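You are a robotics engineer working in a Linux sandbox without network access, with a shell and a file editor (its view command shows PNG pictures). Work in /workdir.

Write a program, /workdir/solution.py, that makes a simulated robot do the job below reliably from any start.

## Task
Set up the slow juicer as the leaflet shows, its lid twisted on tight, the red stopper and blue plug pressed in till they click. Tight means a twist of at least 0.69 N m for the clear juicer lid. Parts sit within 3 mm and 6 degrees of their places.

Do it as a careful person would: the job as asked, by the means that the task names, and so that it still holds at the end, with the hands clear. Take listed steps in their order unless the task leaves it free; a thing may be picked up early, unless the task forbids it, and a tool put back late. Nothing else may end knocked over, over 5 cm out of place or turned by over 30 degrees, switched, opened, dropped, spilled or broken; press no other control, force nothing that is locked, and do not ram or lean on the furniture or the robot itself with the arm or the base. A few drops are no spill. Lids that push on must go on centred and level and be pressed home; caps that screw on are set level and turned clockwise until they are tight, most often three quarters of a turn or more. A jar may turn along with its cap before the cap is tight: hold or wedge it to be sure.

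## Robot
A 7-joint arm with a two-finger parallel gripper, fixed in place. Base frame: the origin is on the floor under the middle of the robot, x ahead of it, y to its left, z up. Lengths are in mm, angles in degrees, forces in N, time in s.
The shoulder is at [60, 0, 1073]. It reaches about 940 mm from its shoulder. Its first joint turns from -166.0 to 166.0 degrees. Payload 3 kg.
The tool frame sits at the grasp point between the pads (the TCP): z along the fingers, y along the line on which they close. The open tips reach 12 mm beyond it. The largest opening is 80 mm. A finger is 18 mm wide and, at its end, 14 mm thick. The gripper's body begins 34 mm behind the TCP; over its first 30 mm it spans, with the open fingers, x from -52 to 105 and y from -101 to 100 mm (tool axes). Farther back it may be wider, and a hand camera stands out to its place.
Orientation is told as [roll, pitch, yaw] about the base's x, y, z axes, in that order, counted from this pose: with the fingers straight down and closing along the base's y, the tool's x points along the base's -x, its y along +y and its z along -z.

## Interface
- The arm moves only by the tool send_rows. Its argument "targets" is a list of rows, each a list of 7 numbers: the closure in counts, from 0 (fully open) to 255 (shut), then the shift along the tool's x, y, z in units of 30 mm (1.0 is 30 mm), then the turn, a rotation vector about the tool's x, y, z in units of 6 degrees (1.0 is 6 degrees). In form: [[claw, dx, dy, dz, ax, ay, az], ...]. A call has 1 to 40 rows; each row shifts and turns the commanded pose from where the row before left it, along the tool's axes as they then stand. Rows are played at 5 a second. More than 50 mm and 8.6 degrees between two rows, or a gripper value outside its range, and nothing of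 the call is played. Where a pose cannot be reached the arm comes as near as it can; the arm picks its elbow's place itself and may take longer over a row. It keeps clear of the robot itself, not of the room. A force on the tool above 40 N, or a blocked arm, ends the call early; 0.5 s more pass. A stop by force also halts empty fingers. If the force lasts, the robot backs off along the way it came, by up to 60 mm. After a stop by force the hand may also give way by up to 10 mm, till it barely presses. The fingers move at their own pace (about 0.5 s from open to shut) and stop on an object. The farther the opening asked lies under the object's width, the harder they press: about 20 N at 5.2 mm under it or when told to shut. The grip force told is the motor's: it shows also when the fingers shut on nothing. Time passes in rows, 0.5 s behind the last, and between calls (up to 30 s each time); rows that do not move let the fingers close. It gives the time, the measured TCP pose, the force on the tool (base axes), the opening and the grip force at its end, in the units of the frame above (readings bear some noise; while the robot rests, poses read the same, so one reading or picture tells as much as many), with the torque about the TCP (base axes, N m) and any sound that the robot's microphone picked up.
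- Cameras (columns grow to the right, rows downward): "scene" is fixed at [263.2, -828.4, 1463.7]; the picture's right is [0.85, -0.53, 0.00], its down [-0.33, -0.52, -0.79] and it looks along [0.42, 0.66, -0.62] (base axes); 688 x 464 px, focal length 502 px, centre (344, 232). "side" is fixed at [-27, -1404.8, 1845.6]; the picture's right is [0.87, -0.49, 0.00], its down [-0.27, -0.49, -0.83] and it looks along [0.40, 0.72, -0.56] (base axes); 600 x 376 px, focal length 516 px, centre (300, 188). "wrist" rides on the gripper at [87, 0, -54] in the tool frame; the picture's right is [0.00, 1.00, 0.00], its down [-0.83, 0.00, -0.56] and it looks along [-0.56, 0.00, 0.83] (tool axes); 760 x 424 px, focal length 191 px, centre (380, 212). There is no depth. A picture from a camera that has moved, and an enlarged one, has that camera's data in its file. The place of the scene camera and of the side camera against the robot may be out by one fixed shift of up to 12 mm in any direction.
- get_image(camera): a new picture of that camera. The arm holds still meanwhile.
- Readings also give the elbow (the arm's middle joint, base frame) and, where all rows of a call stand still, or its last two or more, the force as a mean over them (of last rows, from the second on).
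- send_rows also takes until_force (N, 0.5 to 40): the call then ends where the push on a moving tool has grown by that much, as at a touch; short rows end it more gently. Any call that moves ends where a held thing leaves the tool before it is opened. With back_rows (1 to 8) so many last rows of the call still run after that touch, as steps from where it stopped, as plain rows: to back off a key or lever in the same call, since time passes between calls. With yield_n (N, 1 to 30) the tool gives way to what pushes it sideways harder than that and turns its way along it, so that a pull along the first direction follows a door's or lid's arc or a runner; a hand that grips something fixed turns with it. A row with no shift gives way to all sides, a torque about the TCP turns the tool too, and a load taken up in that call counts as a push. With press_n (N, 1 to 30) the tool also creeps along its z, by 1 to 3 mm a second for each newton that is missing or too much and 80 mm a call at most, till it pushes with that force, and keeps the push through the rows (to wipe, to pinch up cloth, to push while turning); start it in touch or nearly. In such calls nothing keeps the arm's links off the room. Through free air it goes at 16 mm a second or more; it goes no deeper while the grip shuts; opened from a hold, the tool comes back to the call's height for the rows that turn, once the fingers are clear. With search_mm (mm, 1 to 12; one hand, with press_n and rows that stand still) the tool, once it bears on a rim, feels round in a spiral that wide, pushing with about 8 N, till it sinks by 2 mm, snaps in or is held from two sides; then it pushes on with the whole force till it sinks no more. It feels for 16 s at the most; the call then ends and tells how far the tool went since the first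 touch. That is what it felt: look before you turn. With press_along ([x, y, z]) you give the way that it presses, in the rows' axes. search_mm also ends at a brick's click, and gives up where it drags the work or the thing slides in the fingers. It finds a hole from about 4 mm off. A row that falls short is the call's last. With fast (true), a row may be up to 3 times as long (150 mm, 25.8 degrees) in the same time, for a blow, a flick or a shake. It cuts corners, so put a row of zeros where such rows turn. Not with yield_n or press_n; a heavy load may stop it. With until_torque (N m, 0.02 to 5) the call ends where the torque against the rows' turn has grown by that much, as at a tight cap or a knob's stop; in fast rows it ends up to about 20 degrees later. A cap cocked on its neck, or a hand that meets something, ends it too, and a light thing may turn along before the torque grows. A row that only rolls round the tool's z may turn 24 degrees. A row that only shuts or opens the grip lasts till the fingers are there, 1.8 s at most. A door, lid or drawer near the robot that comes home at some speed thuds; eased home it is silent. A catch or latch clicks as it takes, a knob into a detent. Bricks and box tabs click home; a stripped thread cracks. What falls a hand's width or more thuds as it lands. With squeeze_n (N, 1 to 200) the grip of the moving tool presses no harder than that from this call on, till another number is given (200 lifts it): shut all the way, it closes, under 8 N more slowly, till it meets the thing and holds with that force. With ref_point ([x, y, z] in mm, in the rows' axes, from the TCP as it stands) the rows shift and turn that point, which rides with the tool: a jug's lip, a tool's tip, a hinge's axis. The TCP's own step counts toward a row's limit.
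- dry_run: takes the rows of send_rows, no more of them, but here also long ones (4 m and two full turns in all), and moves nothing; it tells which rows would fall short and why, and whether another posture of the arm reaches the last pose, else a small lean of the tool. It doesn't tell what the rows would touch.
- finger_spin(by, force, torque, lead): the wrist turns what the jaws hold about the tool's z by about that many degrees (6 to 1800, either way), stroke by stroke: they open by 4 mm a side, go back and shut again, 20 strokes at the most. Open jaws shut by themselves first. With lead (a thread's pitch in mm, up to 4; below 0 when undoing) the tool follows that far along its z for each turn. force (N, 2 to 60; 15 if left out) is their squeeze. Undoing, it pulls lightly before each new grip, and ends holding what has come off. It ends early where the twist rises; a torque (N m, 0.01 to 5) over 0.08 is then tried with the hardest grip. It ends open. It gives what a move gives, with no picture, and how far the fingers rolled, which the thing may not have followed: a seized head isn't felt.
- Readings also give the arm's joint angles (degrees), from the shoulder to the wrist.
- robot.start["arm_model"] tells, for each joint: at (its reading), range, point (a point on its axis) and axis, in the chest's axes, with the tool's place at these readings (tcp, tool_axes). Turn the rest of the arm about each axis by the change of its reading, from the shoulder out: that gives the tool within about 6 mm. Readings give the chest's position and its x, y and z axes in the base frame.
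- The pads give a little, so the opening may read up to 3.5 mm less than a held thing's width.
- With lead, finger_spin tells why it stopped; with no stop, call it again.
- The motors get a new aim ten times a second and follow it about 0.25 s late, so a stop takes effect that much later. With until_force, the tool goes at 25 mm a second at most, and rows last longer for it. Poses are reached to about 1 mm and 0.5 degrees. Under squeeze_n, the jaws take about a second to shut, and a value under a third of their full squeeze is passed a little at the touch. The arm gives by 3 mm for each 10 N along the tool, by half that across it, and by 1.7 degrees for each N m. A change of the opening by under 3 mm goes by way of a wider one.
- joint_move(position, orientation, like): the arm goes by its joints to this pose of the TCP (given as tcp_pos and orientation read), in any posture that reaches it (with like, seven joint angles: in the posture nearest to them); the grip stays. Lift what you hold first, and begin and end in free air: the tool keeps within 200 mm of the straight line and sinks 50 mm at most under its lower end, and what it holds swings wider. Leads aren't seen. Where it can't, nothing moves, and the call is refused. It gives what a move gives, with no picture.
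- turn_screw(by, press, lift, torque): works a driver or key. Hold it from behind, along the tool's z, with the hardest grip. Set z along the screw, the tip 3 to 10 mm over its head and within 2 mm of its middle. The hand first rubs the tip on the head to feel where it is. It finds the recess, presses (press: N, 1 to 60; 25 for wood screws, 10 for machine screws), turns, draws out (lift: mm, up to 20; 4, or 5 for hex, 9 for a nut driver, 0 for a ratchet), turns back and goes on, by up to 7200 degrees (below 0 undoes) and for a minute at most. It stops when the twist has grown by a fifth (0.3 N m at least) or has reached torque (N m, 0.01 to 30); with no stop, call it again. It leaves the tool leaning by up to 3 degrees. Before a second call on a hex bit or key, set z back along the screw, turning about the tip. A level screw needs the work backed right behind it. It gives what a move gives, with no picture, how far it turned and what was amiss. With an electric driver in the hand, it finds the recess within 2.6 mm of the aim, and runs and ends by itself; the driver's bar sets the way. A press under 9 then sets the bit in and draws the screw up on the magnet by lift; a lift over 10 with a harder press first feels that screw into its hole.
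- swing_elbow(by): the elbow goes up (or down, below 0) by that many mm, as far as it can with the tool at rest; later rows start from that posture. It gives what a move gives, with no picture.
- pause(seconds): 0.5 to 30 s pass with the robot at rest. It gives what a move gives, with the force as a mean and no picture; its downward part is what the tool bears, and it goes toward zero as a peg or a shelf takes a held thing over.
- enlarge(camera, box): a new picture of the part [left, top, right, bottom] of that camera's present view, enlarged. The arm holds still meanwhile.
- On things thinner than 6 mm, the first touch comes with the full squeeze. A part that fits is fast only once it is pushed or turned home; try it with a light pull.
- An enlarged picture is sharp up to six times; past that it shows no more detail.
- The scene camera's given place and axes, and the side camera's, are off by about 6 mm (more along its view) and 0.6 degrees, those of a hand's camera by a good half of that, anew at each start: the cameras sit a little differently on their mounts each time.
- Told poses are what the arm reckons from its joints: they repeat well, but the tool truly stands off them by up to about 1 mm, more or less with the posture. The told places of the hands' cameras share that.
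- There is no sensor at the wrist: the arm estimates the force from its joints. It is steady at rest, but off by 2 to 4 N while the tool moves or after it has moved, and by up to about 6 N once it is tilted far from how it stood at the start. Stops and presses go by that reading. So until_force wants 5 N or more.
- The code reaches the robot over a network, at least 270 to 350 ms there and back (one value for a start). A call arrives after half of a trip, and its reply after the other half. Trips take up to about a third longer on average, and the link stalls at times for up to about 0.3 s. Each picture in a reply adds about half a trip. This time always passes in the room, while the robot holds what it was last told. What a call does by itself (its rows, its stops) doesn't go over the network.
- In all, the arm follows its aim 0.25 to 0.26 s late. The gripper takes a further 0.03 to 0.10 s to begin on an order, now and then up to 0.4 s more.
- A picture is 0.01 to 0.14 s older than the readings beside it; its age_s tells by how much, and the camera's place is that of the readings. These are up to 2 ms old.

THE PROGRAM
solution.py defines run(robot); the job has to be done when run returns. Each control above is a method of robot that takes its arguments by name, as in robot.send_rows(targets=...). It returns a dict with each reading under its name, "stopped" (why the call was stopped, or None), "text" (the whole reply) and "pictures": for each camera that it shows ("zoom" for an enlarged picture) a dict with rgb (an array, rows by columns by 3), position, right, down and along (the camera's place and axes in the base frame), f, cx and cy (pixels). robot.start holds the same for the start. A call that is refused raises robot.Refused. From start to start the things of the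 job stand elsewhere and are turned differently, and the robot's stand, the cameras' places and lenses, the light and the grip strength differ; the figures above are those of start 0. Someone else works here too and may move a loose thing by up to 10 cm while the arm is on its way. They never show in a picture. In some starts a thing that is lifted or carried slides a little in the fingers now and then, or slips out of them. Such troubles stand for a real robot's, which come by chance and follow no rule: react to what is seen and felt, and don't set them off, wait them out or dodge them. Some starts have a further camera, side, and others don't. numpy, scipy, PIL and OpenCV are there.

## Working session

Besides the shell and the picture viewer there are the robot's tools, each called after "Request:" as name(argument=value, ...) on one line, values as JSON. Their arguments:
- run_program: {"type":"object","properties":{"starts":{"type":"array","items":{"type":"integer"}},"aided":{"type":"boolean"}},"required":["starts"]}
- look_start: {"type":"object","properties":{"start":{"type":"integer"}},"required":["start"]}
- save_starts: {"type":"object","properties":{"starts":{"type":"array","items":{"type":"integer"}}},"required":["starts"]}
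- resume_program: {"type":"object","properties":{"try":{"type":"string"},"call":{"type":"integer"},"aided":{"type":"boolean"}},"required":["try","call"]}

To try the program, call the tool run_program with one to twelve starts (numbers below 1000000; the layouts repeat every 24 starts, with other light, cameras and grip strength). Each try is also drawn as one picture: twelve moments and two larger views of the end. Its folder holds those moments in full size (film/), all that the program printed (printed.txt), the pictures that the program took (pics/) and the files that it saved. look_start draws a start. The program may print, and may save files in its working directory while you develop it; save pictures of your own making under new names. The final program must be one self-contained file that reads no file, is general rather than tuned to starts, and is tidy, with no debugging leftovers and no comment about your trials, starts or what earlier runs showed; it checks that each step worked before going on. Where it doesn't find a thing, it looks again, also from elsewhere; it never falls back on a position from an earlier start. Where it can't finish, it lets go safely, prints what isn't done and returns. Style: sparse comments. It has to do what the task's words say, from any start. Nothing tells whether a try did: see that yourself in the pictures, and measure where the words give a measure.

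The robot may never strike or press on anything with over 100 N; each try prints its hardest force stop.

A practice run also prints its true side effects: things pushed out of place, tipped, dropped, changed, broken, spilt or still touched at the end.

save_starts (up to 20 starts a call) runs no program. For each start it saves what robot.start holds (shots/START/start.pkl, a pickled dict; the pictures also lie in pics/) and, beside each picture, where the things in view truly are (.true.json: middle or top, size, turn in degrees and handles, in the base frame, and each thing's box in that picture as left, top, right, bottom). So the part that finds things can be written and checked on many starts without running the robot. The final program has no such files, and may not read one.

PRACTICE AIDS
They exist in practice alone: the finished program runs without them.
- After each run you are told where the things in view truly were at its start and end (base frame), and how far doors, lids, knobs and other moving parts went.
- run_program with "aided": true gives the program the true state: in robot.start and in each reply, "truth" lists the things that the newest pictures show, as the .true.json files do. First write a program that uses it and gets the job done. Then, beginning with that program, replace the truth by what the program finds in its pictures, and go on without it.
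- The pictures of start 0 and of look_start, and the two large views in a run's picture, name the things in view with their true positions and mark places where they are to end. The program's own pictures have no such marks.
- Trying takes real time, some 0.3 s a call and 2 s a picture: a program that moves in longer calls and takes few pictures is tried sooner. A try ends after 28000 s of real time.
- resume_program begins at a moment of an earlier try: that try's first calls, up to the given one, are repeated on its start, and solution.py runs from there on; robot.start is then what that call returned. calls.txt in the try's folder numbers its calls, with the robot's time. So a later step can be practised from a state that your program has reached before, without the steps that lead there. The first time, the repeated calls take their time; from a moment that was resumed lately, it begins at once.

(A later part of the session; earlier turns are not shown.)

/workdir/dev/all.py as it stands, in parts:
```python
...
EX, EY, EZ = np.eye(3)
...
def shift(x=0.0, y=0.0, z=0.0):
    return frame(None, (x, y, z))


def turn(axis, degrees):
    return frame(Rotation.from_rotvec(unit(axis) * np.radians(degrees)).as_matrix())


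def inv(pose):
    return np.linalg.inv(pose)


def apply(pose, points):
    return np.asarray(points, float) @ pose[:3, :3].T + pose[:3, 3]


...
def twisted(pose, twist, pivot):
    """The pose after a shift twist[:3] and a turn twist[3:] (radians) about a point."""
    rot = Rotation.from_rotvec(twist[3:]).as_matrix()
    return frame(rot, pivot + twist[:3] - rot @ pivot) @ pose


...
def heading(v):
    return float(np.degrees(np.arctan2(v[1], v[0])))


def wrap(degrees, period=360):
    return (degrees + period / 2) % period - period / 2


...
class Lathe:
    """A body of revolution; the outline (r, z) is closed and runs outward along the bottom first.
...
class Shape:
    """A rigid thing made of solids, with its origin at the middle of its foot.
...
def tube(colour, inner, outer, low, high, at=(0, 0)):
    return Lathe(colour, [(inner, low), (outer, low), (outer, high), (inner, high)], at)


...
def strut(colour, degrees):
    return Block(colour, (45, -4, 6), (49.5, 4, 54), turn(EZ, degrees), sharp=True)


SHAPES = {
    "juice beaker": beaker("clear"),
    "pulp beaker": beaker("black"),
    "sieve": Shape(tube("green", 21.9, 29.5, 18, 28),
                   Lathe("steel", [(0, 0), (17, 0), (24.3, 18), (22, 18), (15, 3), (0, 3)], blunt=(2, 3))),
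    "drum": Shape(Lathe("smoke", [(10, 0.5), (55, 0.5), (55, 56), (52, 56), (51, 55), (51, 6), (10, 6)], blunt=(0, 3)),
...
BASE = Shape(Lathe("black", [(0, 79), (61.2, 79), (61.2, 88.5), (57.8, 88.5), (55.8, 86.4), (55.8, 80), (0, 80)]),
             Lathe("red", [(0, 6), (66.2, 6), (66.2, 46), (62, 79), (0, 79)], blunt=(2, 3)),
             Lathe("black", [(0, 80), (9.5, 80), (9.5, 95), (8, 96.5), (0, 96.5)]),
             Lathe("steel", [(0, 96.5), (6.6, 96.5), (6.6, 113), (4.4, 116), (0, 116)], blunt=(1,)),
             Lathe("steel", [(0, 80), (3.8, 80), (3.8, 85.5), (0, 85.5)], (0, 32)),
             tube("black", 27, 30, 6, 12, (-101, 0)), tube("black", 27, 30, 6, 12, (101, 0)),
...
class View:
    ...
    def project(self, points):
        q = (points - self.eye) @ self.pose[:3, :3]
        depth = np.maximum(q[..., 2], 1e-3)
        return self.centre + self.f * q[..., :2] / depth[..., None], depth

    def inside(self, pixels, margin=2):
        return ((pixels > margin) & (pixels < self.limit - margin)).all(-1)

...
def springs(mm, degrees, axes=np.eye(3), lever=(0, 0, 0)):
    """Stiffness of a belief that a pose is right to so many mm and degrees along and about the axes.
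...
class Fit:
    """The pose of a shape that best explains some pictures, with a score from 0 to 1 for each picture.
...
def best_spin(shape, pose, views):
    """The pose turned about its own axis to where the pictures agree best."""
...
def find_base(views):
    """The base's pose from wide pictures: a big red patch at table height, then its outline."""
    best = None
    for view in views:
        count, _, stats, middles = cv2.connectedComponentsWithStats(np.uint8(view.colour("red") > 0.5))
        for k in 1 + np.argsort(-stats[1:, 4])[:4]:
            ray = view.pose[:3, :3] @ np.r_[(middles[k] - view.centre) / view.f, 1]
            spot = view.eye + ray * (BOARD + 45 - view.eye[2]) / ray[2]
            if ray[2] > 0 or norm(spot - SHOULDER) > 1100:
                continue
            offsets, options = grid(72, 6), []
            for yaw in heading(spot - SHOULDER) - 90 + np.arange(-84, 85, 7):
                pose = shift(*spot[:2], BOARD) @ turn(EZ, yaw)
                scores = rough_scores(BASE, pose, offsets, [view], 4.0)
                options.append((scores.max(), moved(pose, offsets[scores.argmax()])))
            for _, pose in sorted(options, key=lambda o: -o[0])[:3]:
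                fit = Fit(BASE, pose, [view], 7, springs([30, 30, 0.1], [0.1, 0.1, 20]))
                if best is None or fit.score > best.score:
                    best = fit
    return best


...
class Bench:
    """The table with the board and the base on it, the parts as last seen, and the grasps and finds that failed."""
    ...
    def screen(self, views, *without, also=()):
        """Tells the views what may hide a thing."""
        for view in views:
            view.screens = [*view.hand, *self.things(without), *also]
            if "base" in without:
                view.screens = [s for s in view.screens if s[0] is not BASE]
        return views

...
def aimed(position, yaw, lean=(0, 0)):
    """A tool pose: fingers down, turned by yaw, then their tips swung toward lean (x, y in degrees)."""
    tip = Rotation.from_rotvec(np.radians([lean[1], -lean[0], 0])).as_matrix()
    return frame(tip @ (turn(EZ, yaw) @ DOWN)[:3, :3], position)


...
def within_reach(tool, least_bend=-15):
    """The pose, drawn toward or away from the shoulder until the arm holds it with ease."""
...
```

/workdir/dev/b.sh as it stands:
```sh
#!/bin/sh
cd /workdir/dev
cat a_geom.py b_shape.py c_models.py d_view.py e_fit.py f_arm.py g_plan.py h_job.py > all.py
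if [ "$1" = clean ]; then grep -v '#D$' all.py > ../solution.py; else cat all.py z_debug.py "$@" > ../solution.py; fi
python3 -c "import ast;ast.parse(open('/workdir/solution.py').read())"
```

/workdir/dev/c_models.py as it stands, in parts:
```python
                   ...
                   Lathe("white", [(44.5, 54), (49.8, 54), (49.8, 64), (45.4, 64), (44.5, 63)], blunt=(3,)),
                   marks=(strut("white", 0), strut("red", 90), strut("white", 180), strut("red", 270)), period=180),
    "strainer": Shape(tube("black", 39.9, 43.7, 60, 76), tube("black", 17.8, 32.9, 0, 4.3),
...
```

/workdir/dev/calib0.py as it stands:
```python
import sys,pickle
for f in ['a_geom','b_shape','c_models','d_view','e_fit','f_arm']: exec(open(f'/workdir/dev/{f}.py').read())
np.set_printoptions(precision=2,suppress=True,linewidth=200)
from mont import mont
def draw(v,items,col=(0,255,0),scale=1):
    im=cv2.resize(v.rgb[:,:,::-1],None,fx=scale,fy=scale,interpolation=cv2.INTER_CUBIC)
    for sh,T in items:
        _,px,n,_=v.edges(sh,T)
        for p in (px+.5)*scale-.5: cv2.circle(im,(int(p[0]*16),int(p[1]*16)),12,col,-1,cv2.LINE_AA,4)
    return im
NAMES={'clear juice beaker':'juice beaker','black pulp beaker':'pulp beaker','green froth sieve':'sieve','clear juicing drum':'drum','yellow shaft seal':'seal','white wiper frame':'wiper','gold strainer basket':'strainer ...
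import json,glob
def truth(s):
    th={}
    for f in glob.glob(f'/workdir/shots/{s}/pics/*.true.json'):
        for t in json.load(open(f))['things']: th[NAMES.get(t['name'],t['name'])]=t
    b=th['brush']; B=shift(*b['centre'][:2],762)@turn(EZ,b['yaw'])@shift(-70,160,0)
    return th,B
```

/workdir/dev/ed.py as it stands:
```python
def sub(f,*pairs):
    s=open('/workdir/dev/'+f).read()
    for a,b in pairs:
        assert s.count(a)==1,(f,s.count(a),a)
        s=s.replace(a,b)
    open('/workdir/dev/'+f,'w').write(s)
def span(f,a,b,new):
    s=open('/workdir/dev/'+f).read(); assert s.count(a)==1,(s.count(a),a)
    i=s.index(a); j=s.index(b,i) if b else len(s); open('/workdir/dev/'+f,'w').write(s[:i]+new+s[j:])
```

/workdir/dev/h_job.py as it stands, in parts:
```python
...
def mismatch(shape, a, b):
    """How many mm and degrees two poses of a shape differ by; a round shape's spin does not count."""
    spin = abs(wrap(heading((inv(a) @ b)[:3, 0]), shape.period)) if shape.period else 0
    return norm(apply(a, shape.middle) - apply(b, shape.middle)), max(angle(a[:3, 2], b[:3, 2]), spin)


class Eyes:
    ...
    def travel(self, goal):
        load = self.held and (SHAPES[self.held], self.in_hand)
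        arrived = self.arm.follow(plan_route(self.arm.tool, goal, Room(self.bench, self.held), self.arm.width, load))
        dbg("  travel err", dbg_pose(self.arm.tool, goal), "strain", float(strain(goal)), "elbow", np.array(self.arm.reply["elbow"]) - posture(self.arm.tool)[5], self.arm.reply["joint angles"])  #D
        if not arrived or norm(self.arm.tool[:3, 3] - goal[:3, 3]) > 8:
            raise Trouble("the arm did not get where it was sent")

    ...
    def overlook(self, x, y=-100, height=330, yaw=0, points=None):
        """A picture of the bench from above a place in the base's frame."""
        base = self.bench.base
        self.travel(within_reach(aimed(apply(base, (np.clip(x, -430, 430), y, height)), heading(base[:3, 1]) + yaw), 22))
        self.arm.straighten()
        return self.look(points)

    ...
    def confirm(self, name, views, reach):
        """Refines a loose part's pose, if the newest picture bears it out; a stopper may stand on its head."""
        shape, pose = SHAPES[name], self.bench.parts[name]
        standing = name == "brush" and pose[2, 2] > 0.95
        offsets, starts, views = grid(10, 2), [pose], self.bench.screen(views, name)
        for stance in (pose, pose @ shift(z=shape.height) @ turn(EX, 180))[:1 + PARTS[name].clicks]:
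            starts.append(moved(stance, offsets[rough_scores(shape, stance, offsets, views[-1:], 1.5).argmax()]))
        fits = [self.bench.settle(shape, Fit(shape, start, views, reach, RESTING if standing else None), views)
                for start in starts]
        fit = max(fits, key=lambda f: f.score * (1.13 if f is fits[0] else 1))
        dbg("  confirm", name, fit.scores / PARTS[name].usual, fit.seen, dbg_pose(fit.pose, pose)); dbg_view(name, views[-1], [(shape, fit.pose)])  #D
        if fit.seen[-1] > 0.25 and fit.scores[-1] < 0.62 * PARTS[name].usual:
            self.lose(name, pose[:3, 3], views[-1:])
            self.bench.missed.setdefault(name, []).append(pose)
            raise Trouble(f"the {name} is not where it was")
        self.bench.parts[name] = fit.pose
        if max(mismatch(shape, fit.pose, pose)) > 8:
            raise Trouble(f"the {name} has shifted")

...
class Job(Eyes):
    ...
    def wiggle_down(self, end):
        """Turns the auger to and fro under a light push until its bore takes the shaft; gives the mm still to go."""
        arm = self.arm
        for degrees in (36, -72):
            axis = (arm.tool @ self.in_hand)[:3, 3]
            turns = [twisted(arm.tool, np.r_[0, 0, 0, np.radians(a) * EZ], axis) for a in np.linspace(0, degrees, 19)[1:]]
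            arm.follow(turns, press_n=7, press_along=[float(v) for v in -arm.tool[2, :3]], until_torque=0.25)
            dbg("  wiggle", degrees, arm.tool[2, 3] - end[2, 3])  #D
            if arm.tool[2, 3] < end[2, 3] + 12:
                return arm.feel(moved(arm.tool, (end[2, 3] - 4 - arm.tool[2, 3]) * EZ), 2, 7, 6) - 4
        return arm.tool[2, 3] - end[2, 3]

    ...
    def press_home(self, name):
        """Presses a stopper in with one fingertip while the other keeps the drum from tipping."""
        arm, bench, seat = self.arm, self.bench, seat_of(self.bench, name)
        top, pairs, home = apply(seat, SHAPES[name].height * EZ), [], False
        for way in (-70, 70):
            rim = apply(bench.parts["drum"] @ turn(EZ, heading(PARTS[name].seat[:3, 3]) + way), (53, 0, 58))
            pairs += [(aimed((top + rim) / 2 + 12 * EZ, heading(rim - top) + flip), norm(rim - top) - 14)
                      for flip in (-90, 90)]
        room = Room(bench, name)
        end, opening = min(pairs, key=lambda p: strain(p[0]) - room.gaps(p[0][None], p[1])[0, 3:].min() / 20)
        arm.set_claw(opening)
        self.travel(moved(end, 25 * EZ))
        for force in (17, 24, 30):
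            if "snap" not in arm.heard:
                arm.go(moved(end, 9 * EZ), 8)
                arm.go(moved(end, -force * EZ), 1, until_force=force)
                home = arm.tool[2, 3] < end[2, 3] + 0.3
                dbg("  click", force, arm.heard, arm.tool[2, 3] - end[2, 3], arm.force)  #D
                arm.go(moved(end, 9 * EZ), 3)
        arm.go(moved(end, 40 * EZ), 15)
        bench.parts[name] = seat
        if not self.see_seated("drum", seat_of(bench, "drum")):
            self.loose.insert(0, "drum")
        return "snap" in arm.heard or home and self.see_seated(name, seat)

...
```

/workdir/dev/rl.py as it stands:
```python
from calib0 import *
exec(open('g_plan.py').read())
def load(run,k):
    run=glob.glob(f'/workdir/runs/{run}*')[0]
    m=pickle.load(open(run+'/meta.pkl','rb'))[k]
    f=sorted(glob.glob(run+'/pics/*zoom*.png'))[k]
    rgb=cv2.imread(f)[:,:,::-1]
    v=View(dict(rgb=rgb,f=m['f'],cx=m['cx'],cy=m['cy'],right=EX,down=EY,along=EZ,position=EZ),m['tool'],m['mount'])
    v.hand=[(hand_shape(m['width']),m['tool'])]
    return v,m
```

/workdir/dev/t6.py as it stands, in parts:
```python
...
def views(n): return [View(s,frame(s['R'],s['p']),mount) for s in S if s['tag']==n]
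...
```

View /workdir/pics/a.png

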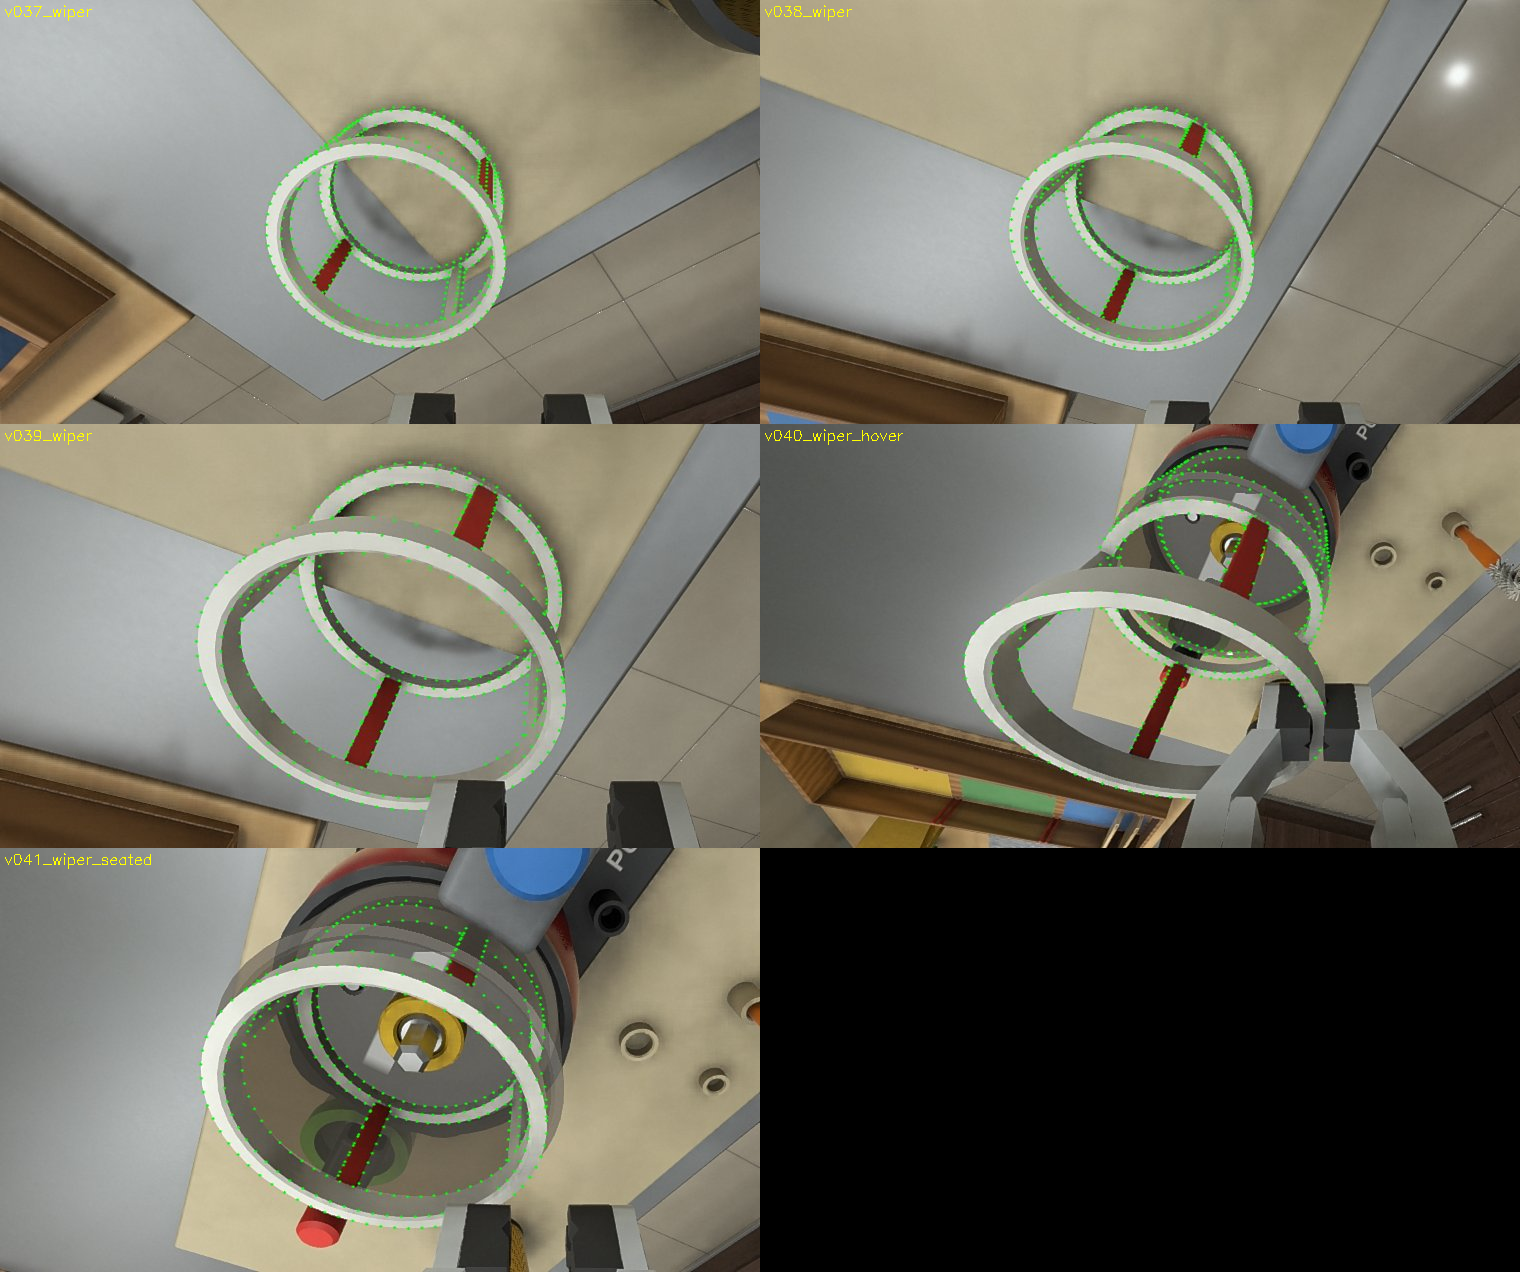

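```bash
cd /workdir/dev && cat > t45.py <<'EOF'
from rl import *
import re,sys
W0=SHAPES['wiper']
W1=Shape(tube("white", 44.5, 49.8, 0, 6),
                   Lathe("white", [(44.5, 54), (49.8, 54), (49.8, 64), (45.4, 64), (44.5, 63)], blunt=(3,)),
                   marks=(strut(None, 0), strut("red", 90), strut(None, 180), strut("red", 270)), period=180)
for a in sys.argv[1:]:
  for run in sorted(glob.glob(f'/workdir/runs/{a}*')):
    r=run.split('/')[-1]; L=open(run+'/log.txt').read(); M=pickle.load(open(run+'/meta.pkl','rb'))
    out=[]
    for name,shapes in (('wiper',(W0,W1)),('drum',(SHAPES['drum'],))):
        ks=[int(k) for k in re.findall(rf'view v\d+_{name} # (\d+)',L)]
        if not ks: continue
        sv=[int(k) for k in re.findall(r'view v\d+_survey # (\d+)',L)]
        k=ks[0]
        nxt=M[k+1]['parts'].get(name)
        if nxt is None: continue
        b=Bench(M[k]['base'],M[k]['leaflet'],M[k]['parts'])
        first=M[sv[-1]+1]['parts'].get(name)
        res=[]
        if name=='wiper' and first is not None:
            b0=Bench(M[k]['base'],M[k]['leaflet'],M[sv[-1]+1]['parts'])
            vs=b0.screen([load(r,j)[0] for j in sv],name)
            vs=[v for v in vs if v.inside(v.project(apply(first,W0.middle))[0],-20)]
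            res.append(('sv',[round(wrap(heading((inv(nxt)@best_spin(s,first,vs))[:3,0]),s.period)) for s in shapes]))
        for k in ks:
            p=M[k+1]['parts'].get(name)
            if p is None: continue
            b=Bench(M[k]['base'],M[k]['leaflet'],M[k]['parts'])
            v=b.screen([load(r,k)[0]],name)
            res.append([round(wrap(heading((inv(p)@best_spin(s,p,v))[:3,0]),s.period)) for s in shapes])
        out.append((name,res))
    print(r,out,flush=True)
EOF
(timeout 560 python3 t45.py 042 040 > /tmp/o1.txt 2>&1 &) ; timeout 560 python3 t45.py 041 039 > /tmp/o2.txt 2>&1; sleep 5; cat /tmp/o1.txt /tmp/o2.txt
```

```text
042_start84 [('wiper', [('sv', [0, 0]), [0, 0], [0, 0]]), ('drum', [[0], [0], [0], [0]])]
042_start85 [('wiper', [('sv', [-1, -1]), [0, 0], [0, 0]]), ('drum', [[0], [0]])]
042_start86 [('wiper', [('sv', [-1, -1]), [0, 0], [0, 0]]), ('drum', [[0], [0]])]
042_start87 [('wiper', [('sv', [-1, -1]), [0, 0], [0, 0]]), ('drum', [[0], [4]])]
042_start88 [('wiper', [('sv', [0, 4]), [0, 0], [0, 0]]), ('drum', [[0], [0]])]
042_start89 [('wiper', [('sv', [0, 0]), [0, 0], [0, 0]]), ('drum', [[0], [0]])]
042_start90 [('wiper', [('sv', [0, 0]), [0, 0], [0, 0]]), ('drum', [[0], [0]])]
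042_start91 [('wiper', [('sv', [0, 0]), [0, 0], [0, 0]]), ('drum', [[0], [0]])]
042_start96 [('wiper', [('sv', [6, 6]), [8, 8], [8, 8]]), ('drum', [[0], [0]])]
042_start97 [('wiper', [('sv', [-9, -89]), [-88, -88], [88, -88], [88, 88]]), ('drum', [[0], [0]])]
042_start98 [('wiper', [('sv', [0, 4]), [0, 0], [0, 0]]), ('drum', [[0], [0]])]
042_start99 [('wiper', [('sv', [1, 1]), [0, 0], [0, 0]]), ('drum', [[0], [0]])]
040_start59 []
040_start60 [('wiper', [('sv', [1, 1]), [0, 0], [0, 0]]), ('drum', [[0], [0], [0], [0]])]
040_start61 [('wiper', [('sv', [-1, -1]), [0, 0], [0, 0]]), ('drum', [[0], [0]])]
040_start62 [('wiper', [('sv', [1, 1]), [0, 0], [0, 0]]), ('drum', [[0], [0]])]
040_start63 [('wiper', [('sv', [0, 0]), [0, 0], [0, 0]]), ('drum', [[0], [0], [0]])]
040_start64 [('wiper', [('sv', [0, 0]), [-8, 0], [-4, 0]]), ('drum', [[0], [0]])]
040_start65 [('wiper', [('sv', [0, 0]), [0, 0], [0, 0]]), ('drum', [[0], [0]])]
040_start66 [('wiper', [('sv', [1, 1]), [0, 0], [0, 0]]), ('drum', [[0], [0]])]
040_start67 [('wiper', [('sv', [1, 1]), [0, 0], [0, 0]]), ('drum', [[0], [0]])]
040_start83 [('wiper', [('sv', [-1, -1]), [0, 0], [0, 0]]), ('drum', [[0], [0]])]
041_start107 [('wiper', [('sv', [-1, 3]), [0, 0], [0, 0]]), ('drum', [[0], [0], [0]])]
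041_start72 [('wiper', [('sv', [0, 0]), [0, 0], [0, 0], [0, 0]]), ('drum', [[0], [0]])]
041_start73 [('drum', [[0], [0], [0]])]
041_start74 [('wiper', [('sv', [0, 0]), [0, 0], [0, 0]]), ('drum', [[0], [0]])]
041_start75 [('wiper', [('sv', [-1, -1]), [0, 0], [0, 0]]), ('drum', [[0], [0]])]
041_start76 [('wiper', [('sv', [0, 0]), [0, 0], [0, 0]]), ('drum', [[0], [0]])]
041_start77 [('wiper', [('sv', [-1, -5]), [0, 0], [0, 0]]), ('drum', [[0], [0], [0]])]
041_start78 [('wiper', [('sv', [-1, -1]), [0, 0], [0, 0]]), ('drum', [[0], [0]])]
041_start79 [('wiper', [('sv', [-1, -5]), [0, 0], [0, 0]]), ('drum', [[0], [0], [0], [0]])]
041_start80 [('wiper', [('sv', [0, 0]), [0, 0], [0, 0]]), ('drum', [[0], [0]])]
041_start81 [('wiper', [('sv', [0, 0]), [0, 0], [0, 0]]), ('drum', [[0], [0]])]
041_start82 [('wiper', [('sv', [-1, -1]), [0, 0], [0, 0]]), ('drum', [[0], [0]])]
039_start48 [('wiper', [('sv', [-1, -1]), [0, 0], [0, 0]]), ('drum', [[0], [0]])]
039_start49 [('wiper', [('sv', [0, 0]), [0, 0], [0, 0]]), ('drum', [[0], [0], [0]])]
039_start50 [('wiper', [('sv', [0, 0]), [0, 0], [0, 0]]), ('drum', [[0], [0]])]
039_start51 [('wiper', [('sv', [1, 1]), [0, 0], [0, 0]]), ('drum', [[0], [0]])]
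039_start52 [('wiper', [('sv', [0, 0]), [0, 0], [0, 0]]), ('drum', [[0], [0]])]
039_start53 [('wiper', [('sv', [0, 0]), [0, 0], [0, 0]]), ('drum', [[0], [0]])]
039_start54 [('wiper', [('sv', [2, 2]), [0, 0], [0, 0]]), ('drum', [[0], [0]])]
039_start55 [('wiper', [('sv', [0, -4]), [0, 0], [0, 0]]), ('drum', [[0], [0]])]
039_start56 [('wiper', [('sv', [0, 0]), [0, 0], [0, 0]]), ('drum', [[0], [0]])]
039_start57 [('wiper', [('sv', [0, 0]), [0, 0], [0, 0]]), ('drum', [[0], [0]])]
039_start58 [('wiper', [('sv', [1, 1]), [0, 0], [0, 0]]), ('drum', [[0], [0]])]
039_start59 [('wiper', [('sv', [1, 1]), [0, 0], [0, 0]]), ('drum', [[0], [0]])]
```

```bash
cd /workdir/dev && cat > /tmp/e.py <<'EOF'
from ed import *
sub('c_models.py',('marks=(strut("white", 0), strut("red", 90), strut("white", 180), strut("red", 270)), period=180),',
 'marks=(strut(None, 0), strut("red", 90), strut(None, 180), strut("red", 270)), period=180),'))
sub('h_job.py',('''        self.bench.parts[name] = fit.pose
        if max(mismatch(shape, fit.pose, pose)) > 8:
''','''        spun = best_spin(shape, fit.pose, views[-1:])
        self.bench.parts[name] = spun if mismatch(shape, spun, fit.pose)[1] > 6 else fit.pose
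        if max(mismatch(shape, self.bench.parts[name], pose)) > 8:
'''))
EOF
PYTHONPATH=. python3 /tmp/e.py; ./b.sh clean; awk 'length>120{print FILENAME":"FNR": "length": "$0}' ../solution.py; cat a_geom.py f_arm.py
```

```text
../solution.py:612: 122:     fits = [Fit(BASE, pose, [view], 4, springs(8, [0.5, 0.5, 3])) for _, pose in sorted(options, key=lambda o: -o[0])[:5]]
../solution.py:1121: 121:     return np.stack([-back * tools[:, :3, 2] + up * EZ for back, up in ((0, 0), (22, 0), (45, 0), (0, 35), (45, 60))], 1)
../solution.py:1418: 121:         self.travel(within_reach(aimed(apply(base, (np.clip(x, -430, 430), y, height)), heading(base[:3, 1]) + yaw), 22))
../solution.py:1580: 121:         best = max((turn(EY, s) @ self.in_hand if self.touched else self.in_hand @ shift(z=s) for s in steps), key=worth)
../solution.py:1723: 122:             turns = [twisted(arm.tool, np.r_[0, 0, 0, np.radians(a) * EZ], axis) for a in np.linspace(0, degrees, 19)[1:]]
"""Sets up the slow juicer: finds each part with the hand camera, fits it, and checks its seat."""
import contextlib
import functools

import cv2
import numpy as np
from scipy.spatial import ConvexHull
from scipy.spatial.transform import Rotation

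EX, EY, EZ = np.eye(3)
TABLE, BOARD = 750.0, 762.0


# ---------------------------------------------------------------- geometry

def norm(v):
    return np.linalg.norm(v, axis=-1)


def unit(v):
    v = np.asarray(v, float)
    return v / np.maximum(norm(v), 1e-9)[..., None]


def frame(rot=None, pos=(0, 0, 0)):
    pose = np.eye(4)
    if rot is not None:
        pose[:3, :3] = rot
    pose[:3, 3] = pos
    return pose


def shift(x=0.0, y=0.0, z=0.0):
    return frame(None, (x, y, z))


def turn(axis, degrees):
    return frame(Rotation.from_rotvec(unit(axis) * np.radians(degrees)).as_matrix())


def inv(pose):
    return np.linalg.inv(pose)


def apply(pose, points):
    return np.asarray(points, float) @ pose[:3, :3].T + pose[:3, 3]


def moved(pose, offset):
    return shift(*offset) @ pose


def twisted(pose, twist, pivot):
    """The pose after a shift twist[:3] and a turn twist[3:] (radians) about a point."""
    rot = Rotation.from_rotvec(twist[3:]).as_matrix()
    return frame(rot, pivot + twist[:3] - rot @ pivot) @ pose


def swing(a, b):
    """The shortest turn that takes direction a to direction b."""
    axis = np.cross(a, b)
    return turn(axis if norm(axis) > 1e-9 else EX, angle(a, b))


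def angle(a, b):
    return float(np.degrees(np.arccos(np.clip(unit(a) @ unit(b), -1, 1))))


def turn_between(a, b):
    return float(np.degrees(Rotation.from_matrix(a[:3, :3].T @ b[:3, :3]).magnitude()))


def heading(v):
    return float(np.degrees(np.arctan2(v[1], v[0])))


def wrap(degrees, period=360):
    return (degrees + period / 2) % period - period / 2


def ring(radius, count, z=0.0):
    a = (np.arange(count) + 0.5) * 2 * np.pi / count
    return np.c_[radius * np.cos(a), radius * np.sin(a), np.full(count, z)]


# ---------------------------------------------------------------- the arm

DOWN = frame(np.diag([-1.0, 1.0, -1.0]))
MOUNT = frame(np.array([[0, 1, 0], [-0.8272, 0, -0.5619], [-0.5619, 0, 0.8272]]).T, (87, 0, -53))
SHOULDER = np.array([60.0, 0.0, 1073.0])
UPPER_ARM, FOREARM, WRIST_OFFSET, WRIST_TO_TCP = 326.6, 392.8, 88.0, 207.0


def posture(tools):
    """Stretch (mm), the three wrist angles, and wrist and elbow places for tool poses, with the elbow up."""
    z = tools[..., :3, 2]
    hub = tools[..., :3, 3] - WRIST_TO_TCP * z - SHOULDER
    forearm = unit(hub * [1, 1, 0])
    level = np.cross(EZ, forearm)
    for _ in range(8):
        hinge, along = unit(np.cross(forearm, z)), (forearm * z).sum(-1, keepdims=True)
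        side = np.where(((hinge * level).sum(-1, keepdims=True) < -0.3) & (along > 0.87), -1, 1)
        link = side * unit(forearm - along * z)
        wrist = hub - WRIST_OFFSET * link
        stretch, out = norm(wrist), unit(wrist * [1, 1, 0])
        cos = (stretch ** 2 + FOREARM ** 2 - UPPER_ARM ** 2) / (2 * stretch * FOREARM)
        pitch = (np.arcsin(wrist[..., 2] / stretch) - np.arccos(np.clip(cos, -1, 1)))[..., None]
        forearm = unit(forearm + out * np.cos(pitch - 0.2116) + EZ * np.sin(pitch - 0.2116))
    hinge, level = side * unit(np.cross(forearm, z)), np.cross(EZ, out)
    roll = np.degrees(np.arctan2((np.cross(level, hinge) * forearm).sum(-1), (level * hinge).sum(-1)))
    bend = side[..., 0] * np.degrees(np.arccos(np.clip((forearm * z).sum(-1), -1, 1)))
    spin = np.degrees(np.arctan2((link * tools[..., :3, 1]).sum(-1), -(link * tools[..., :3, 0]).sum(-1)))
    elbow = wrist - FOREARM * (out * np.cos(pitch) + EZ * np.sin(pitch))
    return stretch, roll, bend, wrap(spin + 45) - 45, wrist + SHOULDER, elbow + SHOULDER


def strain(tools):
    """0 for an easy posture, 1 at the limit of what the arm does well."""
    stretch, roll, bend, spin, _, _ = posture(tools)
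    return np.max([(stretch - 660) / 56, (330 - stretch) / 80, (np.abs(roll) - 60) / 50,
                   np.maximum((40 - bend) / 55, 0) ** 0.6, (np.abs(spin + 45) - 120) / 34], axis=0)


def aimed(position, yaw, lean=(0, 0)):
    """A tool pose: fingers down, turned by yaw, then their tips swung toward lean (x, y in degrees)."""
    tip = Rotation.from_rotvec(np.radians([lean[1], -lean[0], 0])).as_matrix()
    return frame(tip @ (turn(EZ, yaw) @ DOWN)[:3, :3], position)


def attitude(tool):
    """Yaw, counted on the side that the wrist can turn through, and lean of a tool pose."""
    z = tool[:3, 2]
    upright = swing(z, -EZ) @ tool
    outward = heading(tool[:3, 3] - SHOULDER)
    _, roll, _, spin, _, _ = posture(tool)
    near = outward - spin - roll * 0.85
    return near + wrap(heading(-upright[:3, 0]) - near), unit(z[:2]) * angle(z, -EZ)


def between(a, b, step=40.0, degrees=8.0):
    """Poses along the straight way from a to b, without a."""
    (yaw_a, lean_a), (yaw_b, lean_b) = attitude(a), attitude(b)
    if turn_between(a, b) < 20:
        yaw_b = yaw_a + wrap(yaw_b - yaw_a)
    yawed, leaned = abs(yaw_b - yaw_a), norm(lean_b - lean_a)
    skew = np.sin(np.radians(max(norm(lean_a), norm(lean_b))))
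    swept = np.sqrt(yawed ** 2 + leaned ** 2 + 2 * skew * yawed * leaned)
    count = int(max(1, np.ceil(norm(b[:3, 3] - a[:3, 3]) / step), np.ceil(swept / degrees)))
    return [aimed(a[:3, 3] + s * (b[:3, 3] - a[:3, 3]), yaw_a + s * (yaw_b - yaw_a), lean_a + s * (lean_b - lean_a))
            for s in np.arange(1, count + 1) / count]


class Arm:
    def __init__(self, robot):
        self.robot, self.claw, self.mount, self.heard = robot, 0.0, MOUNT, ""
        self.note(robot.start)

    def note(self, reply):
        """Takes over the readings of a reply; False if something stopped the call."""
        self.reply = reply
        dbg_reply(self, reply)  #D
        self.tool = frame(Rotation.from_euler("xyz", reply["orientation"], degrees=True).as_matrix(),
                          reply["tcp_pos"]) @ DOWN
        self.force, self.width = np.array(reply["ft_force"]), reply["grip_width"]
        self.heard += str(reply.get("heard") or "")
        return not reply["stopped"]

    def play(self, steps, **options):
        """Plays steps (shift in mm and turn in degrees, tool axes) on from the commanded pose."""
        rows = [[self.claw, *map(float, np.divide(step, [30, 30, 30, 6, 6, 6]))] for step in steps]
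        return self.note(self.robot.send_rows(targets=rows, **options))

    def follow(self, poses, **options):
        for first in range(0, len(poses), 40):
            steps = [inv(a) @ b for a, b in zip([self.tool, *poses[first:]], poses[first:first + 40])]
            if not self.play([[*s[:3, 3], *Rotation.from_matrix(s[:3, :3]).as_rotvec(degrees=True)] for s in steps],
                             **options):
                return False
        return True

    def go(self, goal, step=40.0, **options):
        return self.follow(between(self.tool, goal, step, min(8.0, step)), **options)

    def nudge(self, offset, count=1):
        """Shifts the commanded pose (base axes), whether or not the tool has kept up with it."""
        return self.play([[*offset @ self.tool[:3, :3] / count, 0, 0, 0]] * count)

    def feel(self, goal, step, force, slack):
        """Moves until a touch, and on with more force if that came early; gives the mm still to go."""
        for limit in (force, force + 4):
            self.go(goal, step, until_force=limit)
            left = norm(goal[:3, 3] - self.tool[:3, 3])
            if left < slack:
                break
        return left

    def straighten(self):
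        """Brings the arm back to its elbow-up posture with the tool where it is."""
        _, roll, bend, spin, wrist, elbow = posture(self.tool)
        joints, outward = self.reply["joint angles"], heading(wrist - SHOULDER)
        if abs(joints[4] - roll) > 70 or abs(joints[0] - outward) > 25:
            pitch = 90 - angle(elbow - SHOULDER, (wrist - SHOULDER) * [1, 1, 0])
            like = [outward, pitch - 14.6, 0, joints[3], float(roll), float(bend), float(spin)]
            with contextlib.suppress(self.robot.Refused):
                self.note(self.robot.joint_move(position=self.reply["tcp_pos"], orientation=self.reply["orientation"],
                                                like=like))
        if norm(self.reply["elbow"] - elbow) > 70:
            with contextlib.suppress(self.robot.Refused):
                self.note(self.robot.swing_elbow(by=float(max(elbow[2] - self.reply["elbow"][2], 10))))

    def set_claw(self, opening):
        self.claw = float(np.clip(255 * (1 - opening / 80), 0, 255))

    def grip(self, opening, **options):
        self.set_claw(opening)
        self.follow([self.tool], **options)

    def look(self, points=None):
        """A picture from the hand camera, enlarged on the points."""
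        box = [141, 0, 619, 267]
        if points is not None:
            q = apply(inv(self.tool @ self.mount), points)
            pixels = np.clip([380, 212] + 191 * q[:, :2] / np.maximum(q[:, 2:], 10), 0, [760, 424])
            zoom = np.clip((np.array([760, 424]) / (np.ptp(pixels, axis=0) + 8)).min(), 1, 6)
            half = np.array([380, 212]) / zoom
            middle = np.clip((pixels.min(0) + pixels.max(0)) / 2, half, [760, 424] - half)
            box = [int(round(v)) for v in (*middle - half, *middle + half)]
        return View(self.robot.enlarge(camera="wrist", box=box)["pictures"]["zoom"], self.tool, self.mount)
```

```bash
cd /workdir/dev && cat > lint.py <<'EOF'
import ast,re,collections
src=open('/workdir/solution.py').read(); tree=ast.parse(src)
names=collections.Counter(re.findall(r'[A-Za-z_]\w*',src))
for n in ast.walk(tree):
    if isinstance(n,(ast.FunctionDef,ast.ClassDef)) and names[n.name]<2 and not n.name.startswith('__'): print('unused def',n.name)
    if isinstance(n,ast.FunctionDef):
        st={x.id for x in ast.walk(n) if isinstance(x,ast.Name) and isinstance(x.ctx,ast.Store)}|{a.arg for a in n.args.args}
        ld={x.id for x in ast.walk(n) if isinstance(x,ast.Name) and isinstance(x.ctx,ast.Load)}
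        u=st-ld-{'_','self'}
        if u: print(n.name,n.lineno,'unused',u)
for n in tree.body:
    if isinstance(n,ast.Assign):
        for x in ast.walk(n.targets[0]):
            if isinstance(x,ast.Name) and names[x.id]<2: print('unused global',x.id)
    if isinstance(n,(ast.Import,ast.ImportFrom)):
        for a in n.names:
            if names[a.asname or a.name]<2: print('unused import',a.name)
sa={x.attr for x in ast.walk(tree) if isinstance(x,ast.Attribute) and isinstance(x.ctx,ast.Store)}
la={x.attr for x in ast.walk(tree) if isinstance(x,ast.Attribute) and isinstance(x.ctx,ast.Load)}
print('attrs never read',sa-la)
import builtins
defined=set(dir(builtins))|{x.id for x in ast.walk(tree) if isinstance(x,ast.Name) and isinstance(x.ctx,ast.Store)}|{x.arg for x in ast.walk(tree) if isinstance(x,ast.arg)}|{x.name for x in ast.walk(tree) if isinstance(x,(ast.FunctionDef,ast.ClassDef,ast.ExceptHandler))}|{(a.asname or a.name) for x in ast.walk(tree) if isinstance(x,(ast.Import,ast.ImportFrom)) for a in x.names}
print('undefined',{x.id for x in ast.walk(tree) if isinstance(x,ast.Name)}-defined)
print([l for l in src.split('\n') if 'dbg' in l or 'open(' in l or 'print(' in l])
print([l.strip() for l in src.split('\n') if '#' in l])
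EOF
python3 lint.py
```

```text
find_base 675 unused {'count'}
outlines 203 unused {'step', 'eye'}
outlines 239 unused {'step', 'eye'}
skin 242 unused {'step'}
attrs never read {'force'}
undefined set()
['        print("The juicer is set up." if job.lid_tight else "Not done: the lid did not get tight; all else is set up.")', '        print(f"Stopped, as {trouble}. Not done: {\', \'.join(job.loose) or \'moving the hand clear\'}.")']
['# ---------------------------------------------------------------- geometry', '# ---------------------------------------------------------------- solids', '# hue, saturation, and brightness relative to the bright part of the picture', '# ---------------------------------------------------------------- the parts', '# ---------------------------------------------------------------- pictures', '# ---------------------------------------------------------------- fitting', '# ---------------------------------------------------------------- the arm', '# ---------------------------------------------------------------- grips and clearance', '# ---------------------------------------------------------------- the job', '# torque to stop at (N m), degrees a row, rows; quick strokes get more twist out of a weak grip', '# The hand turns back at a stop from a quick stroke, so that ends with the pads sliding clockwise.']
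```

```bash
cd /workdir/dev && cat > /tmp/e.py <<'EOF'
from ed import *
sub('e_fit.py',('count, _, stats, middles = cv2','_, _, stats, middles = cv2'),
('''    fits = [Fit(BASE, pose, [view], 4, springs(8, [0.5, 0.5, 3])) for _, pose in sorted(options, key=lambda o: -o[0])[:5]]
''','''    fits = [Fit(BASE, pose, [view], 4, springs(8, [0.5, 0.5, 3]))
            for _, pose in sorted(options, key=lambda o: -o[0])[:5]]
'''))
sub('g_plan.py',('''    return np.stack([-back * tools[:, :3, 2] + up * EZ for back, up in ((0, 0), (22, 0), (45, 0), (0, 35), (45, 60))], 1)
''','''    stations = (0, 0), (22, 0), (45, 0), (0, 35), (45, 60)
    return np.stack([-back * tools[:, :3, 2] + up * EZ for back, up in stations], 1)
'''))
sub('f_arm.py',('''self.force, self.width = np.array(reply["ft_force"]), reply["grip_width"]''','''self.width = reply["grip_width"]'''))
sub('h_job.py',('''        base = self.bench.base
        self.travel(within_reach(aimed(apply(base, (np.clip(x, -430, 430), y, height)), heading(base[:3, 1]) + yaw), 22))
''','''        place = apply(self.bench.base, (np.clip(x, -430, 430), y, height))
        self.travel(within_reach(aimed(place, heading(self.bench.base[:3, 1]) + yaw), 22))
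'''),
('''        best = max((turn(EY, s) @ self.in_hand if self.touched else self.in_hand @ shift(z=s) for s in steps), key=worth)
''','''        options = [turn(EY, s) @ self.in_hand if self.touched else self.in_hand @ shift(z=s) for s in steps]
        best = max(options, key=worth)
'''),
('''            axis = (arm.tool @ self.in_hand)[:3, 3]
            turns = [twisted(arm.tool, np.r_[0, 0, 0, np.radians(a) * EZ], axis) for a in np.linspace(0, degrees, 19)[1:]]
''','''            axis, angles = (arm.tool @ self.in_hand)[:3, 3], np.radians(np.linspace(0, degrees, 19)[1:])
            turns = [twisted(arm.tool, np.r_[0, 0, 0, a * EZ], axis) for a in angles]
'''),
('arm.tool[2, 3] - end[2, 3], arm.force)','arm.tool[2, 3] - end[2, 3], arm.reply["ft_force"])'))
EOF
PYTHONPATH=. python3 /tmp/e.py; ./b.sh clean; awk 'length>120{print FILENAME":"FNR": "length": "$0}' ../solution.py; python3 lint.py | head -6; grep -n "\.force" *.py | grep -v "^[tx]\|all.py" ; ./b.sh
```

```text
outlines 203 unused {'step', 'eye'}
outlines 239 unused {'step', 'eye'}
skin 242 unused {'step'}
attrs never read set()
undefined set()
['        print("The juicer is set up." if job.lid_tight else "Not done: the lid did not get tight; all else is set up.")', '        print(f"Stopped, as {trouble}. Not done: {\', \'.join(job.loose) or \'moving the hand clear\'}.")']
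```

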